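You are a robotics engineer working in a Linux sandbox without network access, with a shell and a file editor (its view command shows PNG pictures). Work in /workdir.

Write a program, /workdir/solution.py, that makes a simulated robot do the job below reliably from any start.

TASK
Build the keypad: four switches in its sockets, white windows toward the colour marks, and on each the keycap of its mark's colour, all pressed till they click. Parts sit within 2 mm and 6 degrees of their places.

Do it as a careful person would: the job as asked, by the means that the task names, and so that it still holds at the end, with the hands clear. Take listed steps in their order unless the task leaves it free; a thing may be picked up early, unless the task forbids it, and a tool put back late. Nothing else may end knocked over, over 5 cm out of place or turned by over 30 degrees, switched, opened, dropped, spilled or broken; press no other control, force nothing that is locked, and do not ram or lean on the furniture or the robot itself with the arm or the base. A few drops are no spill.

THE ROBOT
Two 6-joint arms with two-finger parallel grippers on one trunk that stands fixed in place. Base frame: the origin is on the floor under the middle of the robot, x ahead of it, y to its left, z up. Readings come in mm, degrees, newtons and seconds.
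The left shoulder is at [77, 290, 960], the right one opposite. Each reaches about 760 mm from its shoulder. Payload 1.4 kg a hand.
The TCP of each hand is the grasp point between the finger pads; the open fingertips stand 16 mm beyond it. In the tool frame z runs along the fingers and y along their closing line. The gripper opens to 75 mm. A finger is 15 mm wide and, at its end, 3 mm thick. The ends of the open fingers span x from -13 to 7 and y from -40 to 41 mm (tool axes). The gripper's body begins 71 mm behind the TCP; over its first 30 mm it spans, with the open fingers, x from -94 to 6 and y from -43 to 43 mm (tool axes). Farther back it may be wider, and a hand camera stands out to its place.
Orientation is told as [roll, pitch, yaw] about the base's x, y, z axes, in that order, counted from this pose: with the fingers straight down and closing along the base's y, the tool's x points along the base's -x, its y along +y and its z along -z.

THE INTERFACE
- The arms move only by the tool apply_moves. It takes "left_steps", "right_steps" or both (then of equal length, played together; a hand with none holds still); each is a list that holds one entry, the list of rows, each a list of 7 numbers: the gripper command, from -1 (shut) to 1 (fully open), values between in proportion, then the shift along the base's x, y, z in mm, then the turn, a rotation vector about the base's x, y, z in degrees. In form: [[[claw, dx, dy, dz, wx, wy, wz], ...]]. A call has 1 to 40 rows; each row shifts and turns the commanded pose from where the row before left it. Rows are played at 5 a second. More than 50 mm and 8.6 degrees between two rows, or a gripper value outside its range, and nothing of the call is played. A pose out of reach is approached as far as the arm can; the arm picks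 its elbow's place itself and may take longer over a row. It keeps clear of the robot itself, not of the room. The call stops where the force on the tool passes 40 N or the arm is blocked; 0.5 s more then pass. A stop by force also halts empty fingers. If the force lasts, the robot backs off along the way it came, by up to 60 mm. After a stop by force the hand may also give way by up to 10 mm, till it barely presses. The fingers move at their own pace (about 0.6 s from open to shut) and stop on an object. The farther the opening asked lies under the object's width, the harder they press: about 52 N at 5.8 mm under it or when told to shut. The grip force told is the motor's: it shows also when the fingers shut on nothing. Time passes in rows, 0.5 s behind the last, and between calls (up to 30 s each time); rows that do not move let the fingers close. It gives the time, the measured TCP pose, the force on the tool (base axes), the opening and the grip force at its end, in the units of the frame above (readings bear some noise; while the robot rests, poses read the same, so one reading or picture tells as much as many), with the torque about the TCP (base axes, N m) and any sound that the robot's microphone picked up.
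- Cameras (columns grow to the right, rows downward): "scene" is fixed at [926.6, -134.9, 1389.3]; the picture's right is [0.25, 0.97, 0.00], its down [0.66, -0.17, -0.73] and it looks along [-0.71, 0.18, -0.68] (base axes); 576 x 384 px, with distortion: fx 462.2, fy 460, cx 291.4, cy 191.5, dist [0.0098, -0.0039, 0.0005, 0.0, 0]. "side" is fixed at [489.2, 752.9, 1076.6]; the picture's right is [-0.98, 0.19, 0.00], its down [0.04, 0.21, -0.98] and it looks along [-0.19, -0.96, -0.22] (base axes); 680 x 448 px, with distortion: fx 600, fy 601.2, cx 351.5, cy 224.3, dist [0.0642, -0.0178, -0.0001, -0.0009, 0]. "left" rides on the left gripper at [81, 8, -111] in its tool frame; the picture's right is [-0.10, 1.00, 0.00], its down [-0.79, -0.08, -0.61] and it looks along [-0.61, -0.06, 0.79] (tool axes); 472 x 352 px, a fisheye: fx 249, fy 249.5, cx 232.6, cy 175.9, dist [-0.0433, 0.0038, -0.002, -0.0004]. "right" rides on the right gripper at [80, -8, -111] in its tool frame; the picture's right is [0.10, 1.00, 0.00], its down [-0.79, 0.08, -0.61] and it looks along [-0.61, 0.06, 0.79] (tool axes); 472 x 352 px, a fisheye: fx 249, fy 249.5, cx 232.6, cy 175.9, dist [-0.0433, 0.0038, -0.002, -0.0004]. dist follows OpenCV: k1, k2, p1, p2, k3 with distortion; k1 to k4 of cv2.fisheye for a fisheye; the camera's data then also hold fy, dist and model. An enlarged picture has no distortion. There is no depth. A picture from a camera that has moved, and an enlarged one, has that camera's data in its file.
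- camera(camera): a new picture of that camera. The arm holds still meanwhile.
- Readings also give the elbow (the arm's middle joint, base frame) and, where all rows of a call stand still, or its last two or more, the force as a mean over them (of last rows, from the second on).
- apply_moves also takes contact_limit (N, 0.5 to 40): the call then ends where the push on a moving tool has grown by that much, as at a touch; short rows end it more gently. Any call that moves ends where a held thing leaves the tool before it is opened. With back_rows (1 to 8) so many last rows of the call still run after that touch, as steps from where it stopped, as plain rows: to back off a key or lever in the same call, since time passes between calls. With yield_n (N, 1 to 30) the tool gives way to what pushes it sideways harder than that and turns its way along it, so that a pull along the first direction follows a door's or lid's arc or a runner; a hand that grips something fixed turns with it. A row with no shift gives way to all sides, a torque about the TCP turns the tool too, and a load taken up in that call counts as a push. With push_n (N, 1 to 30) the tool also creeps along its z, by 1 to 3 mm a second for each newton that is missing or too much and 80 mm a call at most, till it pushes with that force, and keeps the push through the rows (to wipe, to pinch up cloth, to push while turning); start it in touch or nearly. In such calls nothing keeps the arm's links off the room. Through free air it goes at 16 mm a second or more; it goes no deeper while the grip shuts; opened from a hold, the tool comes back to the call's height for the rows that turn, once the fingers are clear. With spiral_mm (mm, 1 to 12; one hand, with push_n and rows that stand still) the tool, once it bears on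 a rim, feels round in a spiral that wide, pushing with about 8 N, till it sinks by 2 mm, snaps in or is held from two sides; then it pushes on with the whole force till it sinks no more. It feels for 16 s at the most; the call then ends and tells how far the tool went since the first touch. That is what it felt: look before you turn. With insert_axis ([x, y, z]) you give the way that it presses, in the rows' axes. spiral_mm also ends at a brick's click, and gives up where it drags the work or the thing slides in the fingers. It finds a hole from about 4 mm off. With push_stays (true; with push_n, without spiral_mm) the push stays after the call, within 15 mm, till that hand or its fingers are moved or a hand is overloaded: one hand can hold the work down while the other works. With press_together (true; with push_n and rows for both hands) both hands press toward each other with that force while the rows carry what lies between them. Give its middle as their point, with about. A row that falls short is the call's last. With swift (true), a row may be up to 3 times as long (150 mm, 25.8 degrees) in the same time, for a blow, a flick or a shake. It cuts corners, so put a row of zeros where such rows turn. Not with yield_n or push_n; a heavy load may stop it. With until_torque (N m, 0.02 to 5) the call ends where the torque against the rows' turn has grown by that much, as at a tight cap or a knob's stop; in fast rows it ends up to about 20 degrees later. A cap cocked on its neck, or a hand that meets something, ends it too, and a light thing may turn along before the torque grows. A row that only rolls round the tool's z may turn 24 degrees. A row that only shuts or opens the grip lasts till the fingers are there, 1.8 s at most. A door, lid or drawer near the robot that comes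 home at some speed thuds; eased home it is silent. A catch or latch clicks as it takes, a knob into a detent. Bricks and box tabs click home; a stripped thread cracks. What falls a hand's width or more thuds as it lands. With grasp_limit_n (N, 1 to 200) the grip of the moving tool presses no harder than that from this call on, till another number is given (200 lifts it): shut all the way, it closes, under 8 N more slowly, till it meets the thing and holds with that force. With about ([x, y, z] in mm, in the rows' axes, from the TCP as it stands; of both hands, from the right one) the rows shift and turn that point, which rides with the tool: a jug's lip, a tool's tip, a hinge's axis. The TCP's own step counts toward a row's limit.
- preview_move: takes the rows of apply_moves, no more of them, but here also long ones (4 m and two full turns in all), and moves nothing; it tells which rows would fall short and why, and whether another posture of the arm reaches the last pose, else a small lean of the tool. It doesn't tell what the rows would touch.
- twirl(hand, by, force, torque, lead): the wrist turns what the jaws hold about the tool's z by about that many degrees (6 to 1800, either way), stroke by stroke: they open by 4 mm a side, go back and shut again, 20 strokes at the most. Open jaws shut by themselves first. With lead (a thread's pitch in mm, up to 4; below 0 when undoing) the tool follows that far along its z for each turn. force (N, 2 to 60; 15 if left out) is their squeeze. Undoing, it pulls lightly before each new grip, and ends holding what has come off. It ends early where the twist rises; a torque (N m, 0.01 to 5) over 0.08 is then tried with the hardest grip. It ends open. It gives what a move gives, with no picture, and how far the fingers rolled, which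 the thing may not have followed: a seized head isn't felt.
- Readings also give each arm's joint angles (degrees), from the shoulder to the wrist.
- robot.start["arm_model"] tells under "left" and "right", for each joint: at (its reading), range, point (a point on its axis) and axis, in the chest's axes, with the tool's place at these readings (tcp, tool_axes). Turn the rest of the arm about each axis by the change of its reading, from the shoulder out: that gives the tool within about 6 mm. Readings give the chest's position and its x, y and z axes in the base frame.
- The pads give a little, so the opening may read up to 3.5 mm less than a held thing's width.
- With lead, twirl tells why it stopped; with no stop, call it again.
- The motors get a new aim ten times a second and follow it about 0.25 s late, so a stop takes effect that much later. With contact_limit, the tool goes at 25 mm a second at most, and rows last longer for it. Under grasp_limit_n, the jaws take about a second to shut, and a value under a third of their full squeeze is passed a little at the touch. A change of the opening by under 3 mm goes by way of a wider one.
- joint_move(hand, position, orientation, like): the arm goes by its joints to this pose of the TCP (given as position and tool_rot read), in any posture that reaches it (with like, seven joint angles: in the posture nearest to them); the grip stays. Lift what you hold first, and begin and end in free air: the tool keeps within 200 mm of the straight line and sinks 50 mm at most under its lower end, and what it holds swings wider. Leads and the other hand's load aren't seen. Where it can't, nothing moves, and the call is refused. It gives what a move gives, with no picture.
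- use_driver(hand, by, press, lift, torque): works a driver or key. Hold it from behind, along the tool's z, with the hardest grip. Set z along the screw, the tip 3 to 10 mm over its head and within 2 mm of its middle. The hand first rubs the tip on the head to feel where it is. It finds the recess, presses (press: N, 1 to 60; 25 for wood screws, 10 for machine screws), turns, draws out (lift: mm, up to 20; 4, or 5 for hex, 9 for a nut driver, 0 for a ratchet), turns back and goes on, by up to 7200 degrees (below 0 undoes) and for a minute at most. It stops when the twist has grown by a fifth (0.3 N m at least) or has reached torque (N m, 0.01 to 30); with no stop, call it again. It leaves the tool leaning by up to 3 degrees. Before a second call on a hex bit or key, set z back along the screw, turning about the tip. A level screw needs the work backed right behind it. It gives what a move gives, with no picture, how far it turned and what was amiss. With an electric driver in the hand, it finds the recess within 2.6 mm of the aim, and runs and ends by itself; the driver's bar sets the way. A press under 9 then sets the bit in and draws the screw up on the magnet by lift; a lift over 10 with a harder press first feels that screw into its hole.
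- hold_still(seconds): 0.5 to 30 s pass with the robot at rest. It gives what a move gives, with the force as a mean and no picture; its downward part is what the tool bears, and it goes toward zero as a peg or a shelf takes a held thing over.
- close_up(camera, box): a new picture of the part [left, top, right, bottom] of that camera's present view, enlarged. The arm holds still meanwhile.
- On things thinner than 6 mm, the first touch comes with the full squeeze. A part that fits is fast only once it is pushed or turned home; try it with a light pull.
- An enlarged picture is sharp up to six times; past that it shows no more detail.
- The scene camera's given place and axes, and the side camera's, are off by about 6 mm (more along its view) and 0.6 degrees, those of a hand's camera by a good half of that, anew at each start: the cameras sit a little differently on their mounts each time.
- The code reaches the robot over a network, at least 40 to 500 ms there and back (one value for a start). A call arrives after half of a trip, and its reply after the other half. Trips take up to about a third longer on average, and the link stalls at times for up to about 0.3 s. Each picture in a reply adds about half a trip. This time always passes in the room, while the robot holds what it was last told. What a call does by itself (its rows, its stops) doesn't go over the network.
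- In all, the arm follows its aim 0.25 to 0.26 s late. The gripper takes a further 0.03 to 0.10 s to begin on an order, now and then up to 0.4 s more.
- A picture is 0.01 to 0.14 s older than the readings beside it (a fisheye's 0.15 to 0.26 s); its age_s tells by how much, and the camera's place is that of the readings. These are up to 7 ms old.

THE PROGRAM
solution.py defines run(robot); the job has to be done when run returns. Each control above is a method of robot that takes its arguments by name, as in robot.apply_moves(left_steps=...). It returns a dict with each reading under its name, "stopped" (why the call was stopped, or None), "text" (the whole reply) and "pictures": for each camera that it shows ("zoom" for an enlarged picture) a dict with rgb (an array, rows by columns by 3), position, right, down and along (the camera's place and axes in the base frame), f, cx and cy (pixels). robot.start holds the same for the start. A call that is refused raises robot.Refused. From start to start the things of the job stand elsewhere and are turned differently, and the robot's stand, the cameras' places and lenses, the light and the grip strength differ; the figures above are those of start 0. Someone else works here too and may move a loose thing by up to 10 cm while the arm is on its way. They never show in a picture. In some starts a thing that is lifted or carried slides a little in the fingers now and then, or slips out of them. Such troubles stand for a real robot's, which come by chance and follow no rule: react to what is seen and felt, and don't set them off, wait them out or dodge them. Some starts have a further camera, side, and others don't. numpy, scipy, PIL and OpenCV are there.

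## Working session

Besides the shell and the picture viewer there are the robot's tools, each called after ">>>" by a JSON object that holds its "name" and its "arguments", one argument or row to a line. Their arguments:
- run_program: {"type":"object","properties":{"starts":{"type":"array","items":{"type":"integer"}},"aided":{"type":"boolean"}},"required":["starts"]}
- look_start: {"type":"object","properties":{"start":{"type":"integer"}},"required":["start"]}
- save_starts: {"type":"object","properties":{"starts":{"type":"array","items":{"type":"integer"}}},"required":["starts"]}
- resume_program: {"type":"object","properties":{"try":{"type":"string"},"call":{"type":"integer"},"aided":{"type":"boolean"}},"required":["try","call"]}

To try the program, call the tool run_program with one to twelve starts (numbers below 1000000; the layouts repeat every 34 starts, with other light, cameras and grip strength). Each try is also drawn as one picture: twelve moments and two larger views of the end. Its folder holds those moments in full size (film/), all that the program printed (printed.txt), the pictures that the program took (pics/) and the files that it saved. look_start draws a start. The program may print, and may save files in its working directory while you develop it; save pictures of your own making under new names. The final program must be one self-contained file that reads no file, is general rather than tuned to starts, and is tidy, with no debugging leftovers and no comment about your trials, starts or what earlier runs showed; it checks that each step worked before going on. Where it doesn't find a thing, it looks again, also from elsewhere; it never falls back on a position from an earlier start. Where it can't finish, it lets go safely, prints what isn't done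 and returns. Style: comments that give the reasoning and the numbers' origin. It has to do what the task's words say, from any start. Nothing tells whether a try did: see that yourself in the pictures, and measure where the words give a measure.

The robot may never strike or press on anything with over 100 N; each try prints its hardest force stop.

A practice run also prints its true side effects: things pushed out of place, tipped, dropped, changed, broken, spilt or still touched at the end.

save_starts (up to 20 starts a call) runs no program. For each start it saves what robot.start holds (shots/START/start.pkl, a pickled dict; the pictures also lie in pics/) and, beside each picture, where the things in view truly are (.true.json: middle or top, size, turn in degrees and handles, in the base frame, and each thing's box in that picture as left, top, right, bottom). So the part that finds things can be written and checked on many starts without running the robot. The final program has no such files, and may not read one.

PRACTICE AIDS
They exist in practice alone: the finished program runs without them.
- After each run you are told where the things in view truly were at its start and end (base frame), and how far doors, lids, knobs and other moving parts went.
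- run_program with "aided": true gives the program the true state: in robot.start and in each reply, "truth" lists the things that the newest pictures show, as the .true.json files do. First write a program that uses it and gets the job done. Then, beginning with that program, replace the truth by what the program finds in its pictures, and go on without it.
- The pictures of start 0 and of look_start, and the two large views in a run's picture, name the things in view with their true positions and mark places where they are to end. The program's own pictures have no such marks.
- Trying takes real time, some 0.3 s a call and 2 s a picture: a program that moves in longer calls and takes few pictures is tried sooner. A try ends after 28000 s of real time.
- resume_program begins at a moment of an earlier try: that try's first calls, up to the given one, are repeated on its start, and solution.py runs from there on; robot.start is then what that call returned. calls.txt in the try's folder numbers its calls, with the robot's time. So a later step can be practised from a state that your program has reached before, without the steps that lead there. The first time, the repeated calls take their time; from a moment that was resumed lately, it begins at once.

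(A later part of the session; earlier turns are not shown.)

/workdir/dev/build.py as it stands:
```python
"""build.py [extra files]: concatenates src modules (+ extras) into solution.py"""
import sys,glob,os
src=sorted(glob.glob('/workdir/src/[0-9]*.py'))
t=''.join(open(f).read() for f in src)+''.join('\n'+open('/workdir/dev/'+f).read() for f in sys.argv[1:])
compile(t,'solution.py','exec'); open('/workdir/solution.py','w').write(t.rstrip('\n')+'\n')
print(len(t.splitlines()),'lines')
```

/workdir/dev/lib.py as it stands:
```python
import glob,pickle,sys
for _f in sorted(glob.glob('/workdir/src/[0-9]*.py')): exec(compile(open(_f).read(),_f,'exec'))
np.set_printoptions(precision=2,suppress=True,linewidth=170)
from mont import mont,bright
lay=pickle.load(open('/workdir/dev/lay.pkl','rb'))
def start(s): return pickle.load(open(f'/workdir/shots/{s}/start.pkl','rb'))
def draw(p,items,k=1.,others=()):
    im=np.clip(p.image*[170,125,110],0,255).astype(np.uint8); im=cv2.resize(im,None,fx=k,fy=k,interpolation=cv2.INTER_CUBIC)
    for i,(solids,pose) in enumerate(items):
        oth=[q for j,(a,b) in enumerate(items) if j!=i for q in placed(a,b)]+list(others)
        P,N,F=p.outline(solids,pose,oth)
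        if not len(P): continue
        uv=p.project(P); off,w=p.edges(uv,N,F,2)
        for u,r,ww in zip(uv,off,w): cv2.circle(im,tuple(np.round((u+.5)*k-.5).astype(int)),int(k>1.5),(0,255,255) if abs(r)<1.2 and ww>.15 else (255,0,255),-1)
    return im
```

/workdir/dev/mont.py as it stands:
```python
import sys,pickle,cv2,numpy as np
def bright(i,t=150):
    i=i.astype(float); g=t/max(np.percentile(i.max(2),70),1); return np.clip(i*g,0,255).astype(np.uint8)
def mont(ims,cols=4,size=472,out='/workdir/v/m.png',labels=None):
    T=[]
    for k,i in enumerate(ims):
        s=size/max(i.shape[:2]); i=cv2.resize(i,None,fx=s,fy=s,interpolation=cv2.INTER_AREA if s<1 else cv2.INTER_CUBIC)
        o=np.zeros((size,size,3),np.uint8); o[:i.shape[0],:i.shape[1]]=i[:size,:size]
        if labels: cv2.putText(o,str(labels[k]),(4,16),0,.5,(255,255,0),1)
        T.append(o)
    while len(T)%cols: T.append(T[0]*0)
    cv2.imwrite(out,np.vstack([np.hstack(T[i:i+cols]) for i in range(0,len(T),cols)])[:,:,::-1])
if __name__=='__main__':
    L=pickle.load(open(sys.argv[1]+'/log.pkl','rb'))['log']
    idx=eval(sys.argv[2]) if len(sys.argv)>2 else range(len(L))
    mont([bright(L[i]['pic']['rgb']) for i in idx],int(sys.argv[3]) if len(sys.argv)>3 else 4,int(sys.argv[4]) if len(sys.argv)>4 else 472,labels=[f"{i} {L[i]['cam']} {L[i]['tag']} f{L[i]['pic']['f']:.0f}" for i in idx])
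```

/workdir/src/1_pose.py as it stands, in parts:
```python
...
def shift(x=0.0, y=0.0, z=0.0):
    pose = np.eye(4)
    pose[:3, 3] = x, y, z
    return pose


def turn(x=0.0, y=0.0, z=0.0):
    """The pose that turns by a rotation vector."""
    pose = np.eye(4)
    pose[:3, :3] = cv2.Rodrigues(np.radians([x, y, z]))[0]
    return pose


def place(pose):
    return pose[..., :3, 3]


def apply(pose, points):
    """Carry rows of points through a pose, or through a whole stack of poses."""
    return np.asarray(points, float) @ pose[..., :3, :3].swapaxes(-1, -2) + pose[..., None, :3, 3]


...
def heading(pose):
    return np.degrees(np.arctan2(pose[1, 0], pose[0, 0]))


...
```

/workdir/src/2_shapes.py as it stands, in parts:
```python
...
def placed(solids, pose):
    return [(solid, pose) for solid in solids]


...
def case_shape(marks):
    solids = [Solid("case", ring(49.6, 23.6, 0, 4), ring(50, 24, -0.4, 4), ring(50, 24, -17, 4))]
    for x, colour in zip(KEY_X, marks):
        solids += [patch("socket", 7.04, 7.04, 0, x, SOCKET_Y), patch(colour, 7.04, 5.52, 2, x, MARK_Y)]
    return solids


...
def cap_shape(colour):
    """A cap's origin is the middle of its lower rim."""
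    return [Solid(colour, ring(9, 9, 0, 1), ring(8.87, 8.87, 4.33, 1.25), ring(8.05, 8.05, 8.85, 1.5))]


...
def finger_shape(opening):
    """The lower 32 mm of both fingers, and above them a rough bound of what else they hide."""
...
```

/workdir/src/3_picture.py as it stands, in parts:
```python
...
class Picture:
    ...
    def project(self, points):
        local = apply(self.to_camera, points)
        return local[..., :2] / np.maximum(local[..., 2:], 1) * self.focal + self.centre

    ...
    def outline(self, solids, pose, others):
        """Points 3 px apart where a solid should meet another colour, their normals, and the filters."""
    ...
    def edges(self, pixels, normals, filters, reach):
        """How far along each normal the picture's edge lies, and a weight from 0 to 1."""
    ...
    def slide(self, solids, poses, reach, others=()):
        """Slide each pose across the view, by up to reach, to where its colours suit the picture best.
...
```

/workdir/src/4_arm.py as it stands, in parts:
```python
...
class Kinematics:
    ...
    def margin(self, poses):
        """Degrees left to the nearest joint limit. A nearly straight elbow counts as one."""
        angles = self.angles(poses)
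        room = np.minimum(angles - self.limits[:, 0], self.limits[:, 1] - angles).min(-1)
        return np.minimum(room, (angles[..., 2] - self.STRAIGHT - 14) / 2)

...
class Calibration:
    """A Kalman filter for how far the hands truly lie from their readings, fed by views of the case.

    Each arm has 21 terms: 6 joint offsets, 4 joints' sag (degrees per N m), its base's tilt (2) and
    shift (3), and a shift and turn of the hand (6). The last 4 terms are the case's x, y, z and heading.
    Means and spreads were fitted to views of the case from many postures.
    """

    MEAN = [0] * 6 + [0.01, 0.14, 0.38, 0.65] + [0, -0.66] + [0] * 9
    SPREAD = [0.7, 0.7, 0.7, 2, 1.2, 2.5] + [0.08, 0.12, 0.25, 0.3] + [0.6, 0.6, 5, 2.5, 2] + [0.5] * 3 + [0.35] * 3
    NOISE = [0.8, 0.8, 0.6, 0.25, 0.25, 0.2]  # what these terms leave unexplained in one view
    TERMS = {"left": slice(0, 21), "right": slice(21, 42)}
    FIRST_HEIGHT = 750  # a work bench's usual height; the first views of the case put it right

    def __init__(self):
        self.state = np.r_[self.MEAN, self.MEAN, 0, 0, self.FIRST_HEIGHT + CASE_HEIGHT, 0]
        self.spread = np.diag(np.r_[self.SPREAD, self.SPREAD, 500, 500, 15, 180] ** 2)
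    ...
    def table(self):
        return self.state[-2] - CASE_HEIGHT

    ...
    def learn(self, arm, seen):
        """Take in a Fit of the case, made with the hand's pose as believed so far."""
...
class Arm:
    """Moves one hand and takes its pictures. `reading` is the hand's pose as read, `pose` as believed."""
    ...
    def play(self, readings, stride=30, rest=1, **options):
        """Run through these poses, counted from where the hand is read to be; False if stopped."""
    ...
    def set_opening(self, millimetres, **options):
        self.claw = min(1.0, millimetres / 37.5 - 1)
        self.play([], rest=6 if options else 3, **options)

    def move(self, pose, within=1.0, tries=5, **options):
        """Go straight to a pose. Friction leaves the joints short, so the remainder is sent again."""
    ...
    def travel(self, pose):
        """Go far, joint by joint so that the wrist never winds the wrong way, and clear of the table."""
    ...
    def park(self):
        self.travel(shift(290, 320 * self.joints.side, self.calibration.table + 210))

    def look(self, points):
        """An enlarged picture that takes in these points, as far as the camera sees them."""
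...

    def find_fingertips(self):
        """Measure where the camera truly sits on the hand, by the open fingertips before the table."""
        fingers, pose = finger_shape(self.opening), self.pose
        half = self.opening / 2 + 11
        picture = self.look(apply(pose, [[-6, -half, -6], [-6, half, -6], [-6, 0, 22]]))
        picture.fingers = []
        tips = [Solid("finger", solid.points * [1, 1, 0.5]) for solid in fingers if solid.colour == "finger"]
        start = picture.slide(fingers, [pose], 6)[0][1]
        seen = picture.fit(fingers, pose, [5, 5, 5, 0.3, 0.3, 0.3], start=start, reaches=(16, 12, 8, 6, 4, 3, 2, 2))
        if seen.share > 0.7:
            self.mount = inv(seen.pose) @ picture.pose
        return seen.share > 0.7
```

View /workdir/v/m.png

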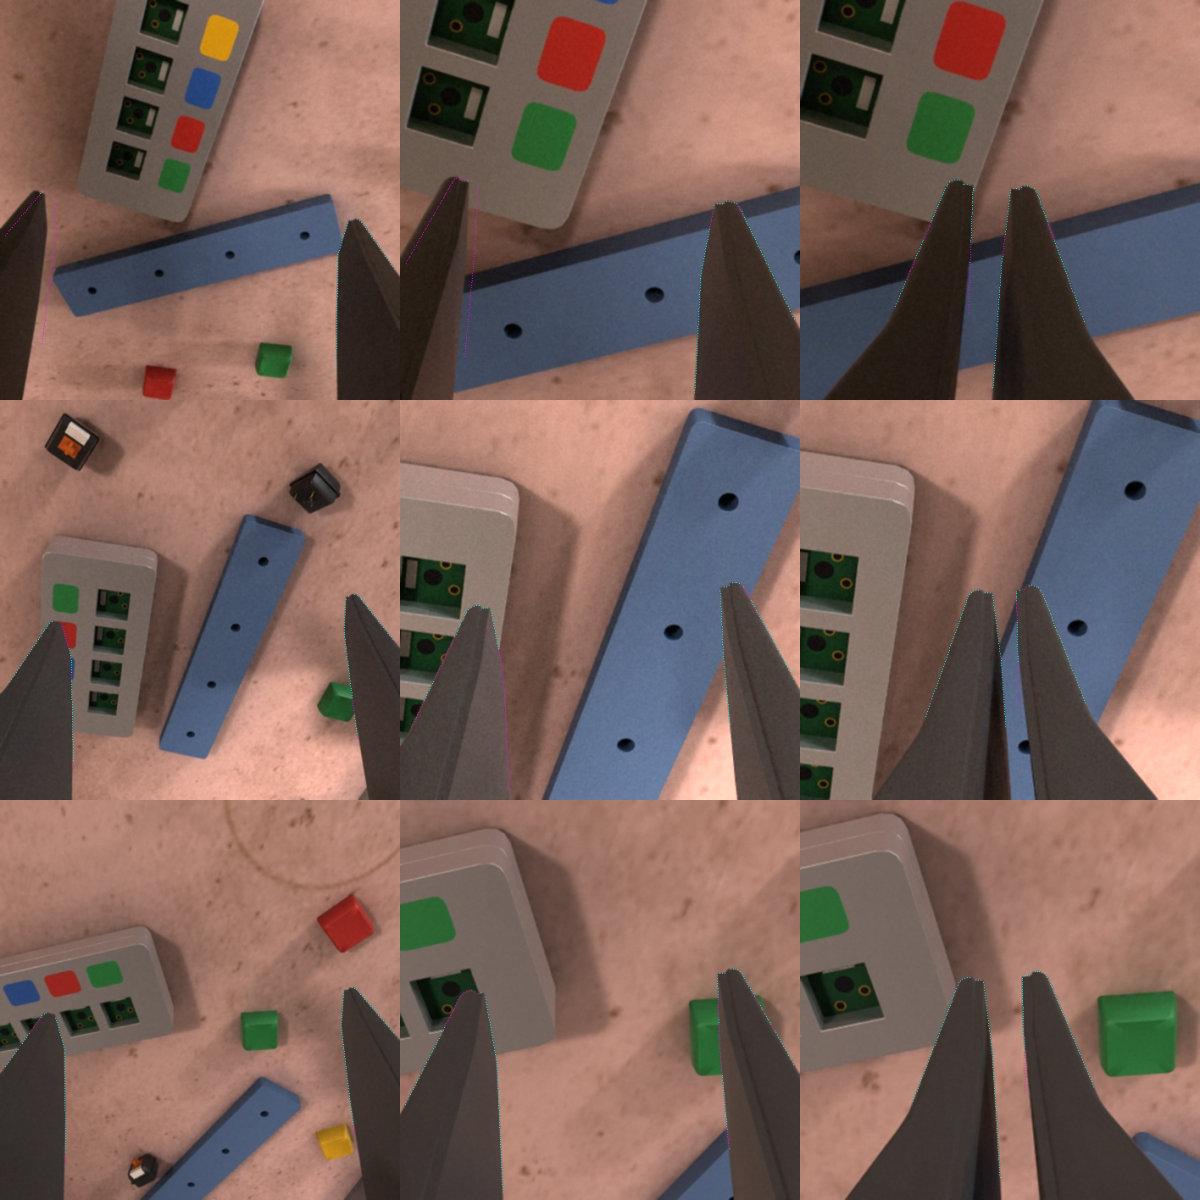

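```bash
cd /workdir/src; python3 - <<'E'
t=open('4_arm.py').read()
a=t.index('    def find_fingertips')
t=t[:a]+'''    def find_fingertips(self):
        """Measure where the camera truly sits on the hand, by the open fingertips before the table."""
        fingers, pose = finger_shape(self.opening), self.pose
        half = self.opening / 2 + 11
        picture = self.look(apply(pose, [[-6, -half, -6], [-6, half, -6], [-6, 0, 22]]))
        picture.fingers = []
        sight = place(pose) - place(picture.pose)  # the mount is least sure along this line
        starts = picture.slide(fingers, [shift(*sight * share) @ pose for share in np.linspace(-0.06, 0.06, 7)], 7)
        seen = max((picture.fit(fingers, pose, [5, 5, 5, 0.3, 0.3, 0.3], start=start) for _, start in starts[:4]),
                   key=lambda fit: fit.share)
        if seen.share > 0.75:
            self.mount = inv(seen.pose) @ picture.pose
        return seen.share > 0.75

'''
t=t.replace("[0, -0.66] + [0] * 9","[0, -0.66, 0, 0, -2.5] + [0] * 6")
open('4_arm.py','w').write(t)
E
cd ../dev; cat > rec.py <<'E'
# ---- development wrapper (never part of the final program)
import pickle, time, traceback
np.set_printoptions(precision=2,suppress=True,linewidth=170)
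_dbg=open('dbg.txt','w'); _N=[0]
def dbg(*a): print('[%d]'%_N[0],*a,file=_dbg,flush=True)
def _strip(r):
    r=dict(r); r['pictures']={k:{a:b for a,b in p.items() if a!='rgb'} for k,p in (r.get('pictures') or {}).items()}; return r
class Rec:
    def __init__(s,robot): s._r=robot; s.start=robot.start; s.Refused=robot.Refused; s.calls=[]
    def __getattr__(s,n):
        def call(**k):
            r=getattr(s._r,n)(**k); _N[0]+=1; s.calls.append((n,k,_strip(r)))
            if r.get('stopped'): dbg('STOP',r['stopped'])
            extra={a:b for a,b in r.items() if not a.startswith(('left_','right_','chest')) and a not in('stopped','text','clock','pictures','taken','truth')}
            if extra: dbg('EXTRA',extra)
            return r
        return call
    def save(s): pickle.dump(dict(start=s.start,calls=s.calls),open('rec.pkl','wb'))
def overlay(p,items,tag='',others=()):
    im=np.clip(p.image*[170,125,110],0,255).astype(np.uint8)
    for i,(solids,pose) in enumerate(items):
        oth=[q for j,(a,b) in enumerate(items) if j!=i for q in placed(a,b)]+list(others)
        P,N,F=p.outline(solids,pose,oth)
        if not len(P): continue
        uv=p.project(P); off,w=p.edges(uv,N,F,2)
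        for u,r,ww in zip(uv,off,w): cv2.circle(im,tuple(np.round(u).astype(int)),0,(0,255,255) if abs(r)<1.2 and ww>.15 else (255,0,255),-1)
    cv2.imwrite('o%03d_%s.jpg'%(_N[0],tag),im[:,:,::-1],[1,92])
E
cat > xp.py <<'E'
def truth(robot,name): return [t for t in robot.start['truth'] if name in t['name']]
def grasp(side,pitch,z):
    x=5*np.clip(pitch/30,-1,1); low=min(np.sin(np.radians(pitch))*(np.array([-5.6,6.2])+x))
    return turn(z=side)@shift(z=z-low)@turn(y=-pitch)@shift(x=x)
class XP:
    def __init__(s,robot,h):
        s.robot=robot; s.cal=Calibration(); s.arms={n:Arm(robot,n,s.cal) for n in('left','right')}; s.a=a=s.arms[h]
        for n in s.arms:
            if n!=h: s.arms[n].park()
        t=truth(robot,'keypad')[0]; s.case=shift(*t['centre'])@shift(z=9)@turn(z=t['yaw']+180); s.shape=case_shape(HUES); s.fixed=[]
        s.cal.state[-4:]=*place(s.case),heading(s.case)
        yaw=np.degrees(np.arctan2(*(place(s.case)-a.joints.foot)[1::-1]))
        a.travel(shift(400,130*a.joints.side+30,830)@turn(z=-20*a.joints.side)@turn(y=-5)); a.set_opening(50); dbg('fingers',a.find_fingertips(),gap(a.given_mount,a.mount))
        for dy,p,z in((0,15,50),(50,20,40),(-50,20,35)):
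            a.travel(shift(*place(s.case))@turn(z=yaw+dy)@shift(25,0,z)@turn(y=-p)); s.see_case(True)
    def others(s): return [q for so,M in s.fixed for q in placed(so,s.case@M)]
    def see_case(s,far=False,held=None,key=None,tag='case'):
        a=s.a; pts=apply(s.case,[[x,y,0] for x in(-44,44) for y in(-20,24)])
        if key is not None:
            pts=apply(s.case,[[np.clip(KEY_X[key]+x,-42,42),y,0] for x in(-28,28) for y in(-17,22)]+[[KEY_X[key],SOCKET_Y,22]])
        p=a.look(pts); oth=s.others()+(placed(held[0],a.pose@held[1]) if held else []); st=None
        if far: sc,st=p.slide(s.shape[1:],[s.case],20 if key is None else 8,oth[len(s.others()):])[0]
        f=p.fit(s.shape,s.case,[10,10,10,3,3,5] if far else [2,2,1,.4,.4,1],oth,start=st,reaches=(12,8,6,4,3,2,2))
        dbg(tag,'share %.2f'%f.share,gap(s.case,f.pose),'sd',np.sqrt(np.diag(f.spread))); items=[(s.shape,f.pose)]; s.case=f.pose; s.pic=p; g=None
        if held:
            g=p.fit(held[0],a.pose@held[1],[.4,.5,.6,1,1.5,1],placed(s.shape,f.pose)+s.others(),axes=a.pose); items.append((held[0],g.pose))
            dbg('   held share %.2f'%g.share,gap(held[1],inv(a.pose)@g.pose),'sd',np.sqrt(np.diag(g.spread)))
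        overlay(p,items,tag,s.others()); rel=inv(a.pose)@f.pose; inh=inv(a.pose)@g.pose if g else None
        if far and f.share>.5: s.cal.learn(a,f); s.case=a.pose@rel
        return inh
    def see_part(s,solids,M,r,slack,tag='part'):
        p=s.a.look(apply(M,[[x,y,z] for x in(-r,r) for y in(-r,r) for z in(-5,9)])); oth=placed(s.shape,s.case)+s.others()
        sc,st=p.slide(solids,[M],r-6)[0]; f=p.fit(solids,M,slack,oth,start=st); dbg(tag,'%.2f %.2f'%(sc,f.share),gap(M,f.pose),'sd',np.sqrt(np.diag(f.spread))); overlay(p,[(solids,f.pose)],tag,oth); return f.pose
    def pick(s,t,G,force=25):
        a=s.a; sw='switch' in t['name']; so=SWITCH_SHAPE if sw else cap_shape(t['name'].split()[0])
        M=shift(*t['centre'][:2],s.cal.table+8.2*sw)@turn(z=t['yaw']+180); a.set_opening(27)
        a.travel(shift(z=32)@M@G); M=s.see_part(so,M,22,[10,10,2,.6,.6,5])
        a.move(shift(z=13)@M@G); M=s.see_part(so,M,12,[3,3,1.5,.6,.6,3])
        for i in range(3):
            a.move(M@G,.4,6,stride=5); M=s.see_part(so,M,11,[2,2,1,.6,.6,2]); e=gap(a.pose,M@G); dbg(' grasp miss',e,'F',a.force)
            if norm(e[:3])<.6: break
        H=inv(a.pose)@M; a.set_opening(0,grasp_limit_n=force); dbg('opening',a.opening,a.reply[a.name+'_gripper_force'],'F',a.force)
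        for dz in(0,25):
            if dz: a.move(shift(z=dz)@a.pose,3,1,stride=8)
            H2=inv(a.pose)@s.see_part(so,a.pose@H,11,[.7,.7,.7,2,2,2],'held'); dbg(' in hand',gap(H,H2),'vs plan',gap(inv(G),H2),a.opening)
        return so,H2
    def options(s,t,key):
        M=shift(*t['centre'])@turn(z=t['yaw']+180); S=s.case@shift(KEY_X[key],SOCKET_Y); out=[]
        for sym in((0,) if 'switch' in t['name'] else(0,90,180,270)):
            for side in(0,180):
                for p in range(-15,46,5):
                    G=grasp(side,p,0)
                    if min(s.a.joints.margin(np.array([M@turn(z=sym)@G,shift(z=35)@M@turn(z=sym)@G,S@G,shift(z=35)@S@G])))>2: out.append((abs(p),p,side,sym))
        return sorted(out)
    def servo(s,held,key,z,n=4,tol=.3,off=(0,0)):
        a=s.a
        for i in range(n):
            S=s.case@shift(KEY_X[key]+off[0],SOCKET_Y+off[1],z); a.move(S@inv(held[1]),.25,6,stride=4)
            held=(held[0],s.see_case(False,held,key,'servo')); e=gap(shift(KEY_X[key]+off[0],SOCKET_Y+off[1],z),inv(s.case)@a.pose@held[1]); dbg('  at',z,'miss',e,'F',a.force)
            if norm(e[:2])<tol and abs(e[3:]).max()<1: break
        return held
    def down(s,n,dz,tag,**k):
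        a=s.a; r0=a.reading
        for i in range(n):
            ok=a.play([shift(z=-dz)@a.reading],**k); dbg(tag,i,gap(r0,a.reading),'F',a.force,'op',a.opening)
            if 'ound' in a.reply['text'] or 'click' in a.reply['text'] or not ok: dbg(a.reply['text'][:200],'...',a.reply['text'][-200:])
            if not ok: break
def run(robot):
    r=Rec(robot)
    try: main(r)
    finally: r.save()
E
cat > e5.py <<'E'
def main(robot):
    x=XP(robot,'left'); a=x.a; key=1
    t=min([t for t in truth(robot,'key switch') if x.options(t,key)],key=lambda t:x.options(t,key)[0]); o=x.options(t,key)[0]; dbg(t,o)
    held=x.pick(t,grasp(o[2],o[1],-1.8))
    a.travel(x.case@shift(KEY_X[key],SOCKET_Y,24)@inv(held[1])); held=(held[0],x.see_case(True,held,key))
    held=x.servo(held,key,14,2)
    r0=a.reading; c0=inv(x.case)@a.pose; cmd=np.zeros(3)
    for ax in range(3):
        for d in(1,1,1,-1,-1,-1,-1,-1,1,1):
            v=np.eye(3)[ax]*d*.7; cmd+=v; a.play([shift(*v)@a.reading]); dbg('fr',cmd,gap(r0,a.reading),a.force)
    held=x.servo(held,key,9,2); held=x.servo(held,key,6.3,4)
    x.down(7,1,'down'); x.see_case(False,held,key,'in')
    x.down(4,1.5,'more'); x.see_case(False,held,key,'in2')
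    a.set_opening(22); a.move(shift(z=22)@a.pose,2,2,stride=6); x.see_case(True,None,key,'after')
    S=x.see_part(SWITCH_SHAPE,x.case@shift(KEY_X[key],SOCKET_Y,1),11,[1,1,2,3,3,2],'seat'); dbg('seat',gap(shift(KEY_X[key],SOCKET_Y),inv(x.case)@S))
    a.set_opening(0); G=inv(held[1]); a.move(x.case@shift(KEY_X[key],SOCKET_Y,17)@G,.4)
    x.down(14,2,'press')
    a.move(x.case@shift(KEY_X[key],SOCKET_Y,25)@G,2,3,stride=6); a.set_opening(40); x.fixed=[(SWITCH_SHAPE,shift(KEY_X[key],SOCKET_Y))]; x.see_case(True,None,key,'after'); x.fixed=[]
    S=x.see_part(SWITCH_SHAPE,x.case@shift(KEY_X[key],SOCKET_Y,1),11,[1,1,2,3,3,2],'seat'); dbg('seat',gap(shift(KEY_X[key],SOCKET_Y),inv(x.case)@S))
E
python3 build.py rec.py xp.py e5.py; python3 - <<'E'
from lib import *
for s in (5,9,0):
    print(s,[(t['name'][:6],t['centre'][:2],t['yaw']) for t in lay[s][:9]])
E
```

```text
709 lines
5 [('keypad', [444.0, 7.0], -104.0), ('key sw', [483.0, 222.0], 37.0), ('key sw', [565.0, -19.0], 100.0), ('key sw', [372.0, 155.0], -155.0), ('key sw', [527.0, -87.0], -153.0), ('green ', [506.0, 82.0], 157.0), ('red ke', [472.0, 137.0], -168.0), ('blue k', [397.0, 183.0], 129.0), ('yellow', [601.0, 90.0], 86.0)]
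9 [('keypad', [516.0, 49.0], -80.0), ('key sw', [342.0, -21.0], -36.0), ('key sw', [394.0, -129.0], 85.0), ('key sw', [392.0, -72.0], -38.0), ('key sw', [395.0, -21.0], -58.0), ('green ', [349.0, -63.0], 3.0), ('red ke', [347.0, 104.0], 94.0), ('blue k', [538.0, -72.0], -117.0), ('yellow', [359.0, 61.0], 27.0)]
0 [('keypad', [431.0, -49.0], -171.0), ('key sw', [364.0, 72.0], -176.0), ('key sw', [386.0, 152.0], -45.0), ('key sw', [312.0, 76.0], 81.0), ('key sw', [380.0, 22.0], -78.0), ('green ', [542.0, 68.0], 109.0), ('red ke', [589.0, 19.0], -73.0), ('blue k', [555.0, -88.0], 15.0), ('yellow', [492.0, -146.0], 140.0)]
```

>>> {"name": "run_program", "arguments": {
  "starts": [9],
  "aided": true
}}

```text
start 9: the program ran to its end; ended at 197 s after 168 calls; force stops 0; side effects: none; picture: runs/009_start9/film.png
truly, at the start (base frame, mm): keypad case middle [516.0, 49.0, 759.0], turned -80.0 degrees; key switch middle [342.0, -21.0, 759.0], turned -36.0 degrees; key switch middle [394.0, -129.0, 759.0], turned 85.0 degrees; key switch middle [392.0, -72.0, 759.0], turned -38.0 degrees; key switch middle [395.0, -21.0, 759.0], turned -58.0 degrees; green keycap middle [349.0, -63.0, 755.0], turned 3.0 degrees; red keycap middle [347.0, 104.0, 755.0], turned 94.0 degrees; blue keycap middle [538.0, -72.0, 755.0], turned -117.0 degrees; yellow keycap middle [359.0, 61.0, 755.0], turned 27.0 degrees; switch holder middle [453.0, -55.0, 754.0], turned -90.0 degrees; red circuit board middle [615.0, 130.0, 753.0], turned -90.0 degrees; parts tray middle [612.0, -105.0, 758.0], turned -90.0 degrees; antistatic brush middle [598.0, 26.0, 758.0], turned -82.0 degrees; heat key middle [687.0, -84.0, 770.0], slid to -0.0 (shut 0.0, open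 2.0)
truly, at the end (base frame, mm): keypad case middle [516.0, 49.0, 759.0], turned -80.0 degrees; key switch middle [524.0, 41.0, 769.0], turned -81.0 degrees; key switch middle [394.0, -129.0, 759.0], turned 85.0 degrees; key switch middle [392.0, -72.0, 759.0], turned -38.0 degrees; key switch middle [395.0, -21.0, 759.0], turned -58.0 degrees; green keycap middle [349.0, -63.0, 755.0], turned 3.0 degrees; red keycap middle [347.0, 104.0, 755.0], turned 94.0 degrees; blue keycap middle [538.0, -72.0, 755.0], turned -117.0 degrees; yellow keycap middle [359.0, 61.0, 755.0], turned 27.0 degrees; antistatic brush middle [598.0, 26.0, 758.0], turned -82.0 degrees; switch holder middle [453.0, -55.0, 754.0], turned -90.0 degrees; red circuit board middle [615.0, 130.0, 753.0], turned -90.0 degrees; parts tray middle [612.0, -105.0, 758.0], turned -90.0 degrees; heat key middle [687.0, -84.0, 770.0], slid to -0.0 (shut 0.0, open 2.0); screen warmer middle [763.0, 0.0, 761.0], turned -90.0 degrees; top pedestal drawer middle [573.0, 90.0, 503.0], slid to 0.0 (shut 0.0, open 455.0)
truly, parts that move: heat key slides from 0 (shut) to 2 (open) mm: -0 at the start, -0 to -0 on the way, -0 at the end; top pedestal drawer slides from 0 (shut) to 455 (open) mm: 0 at the start, 0 to 0 on the way, 0 at the end
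```

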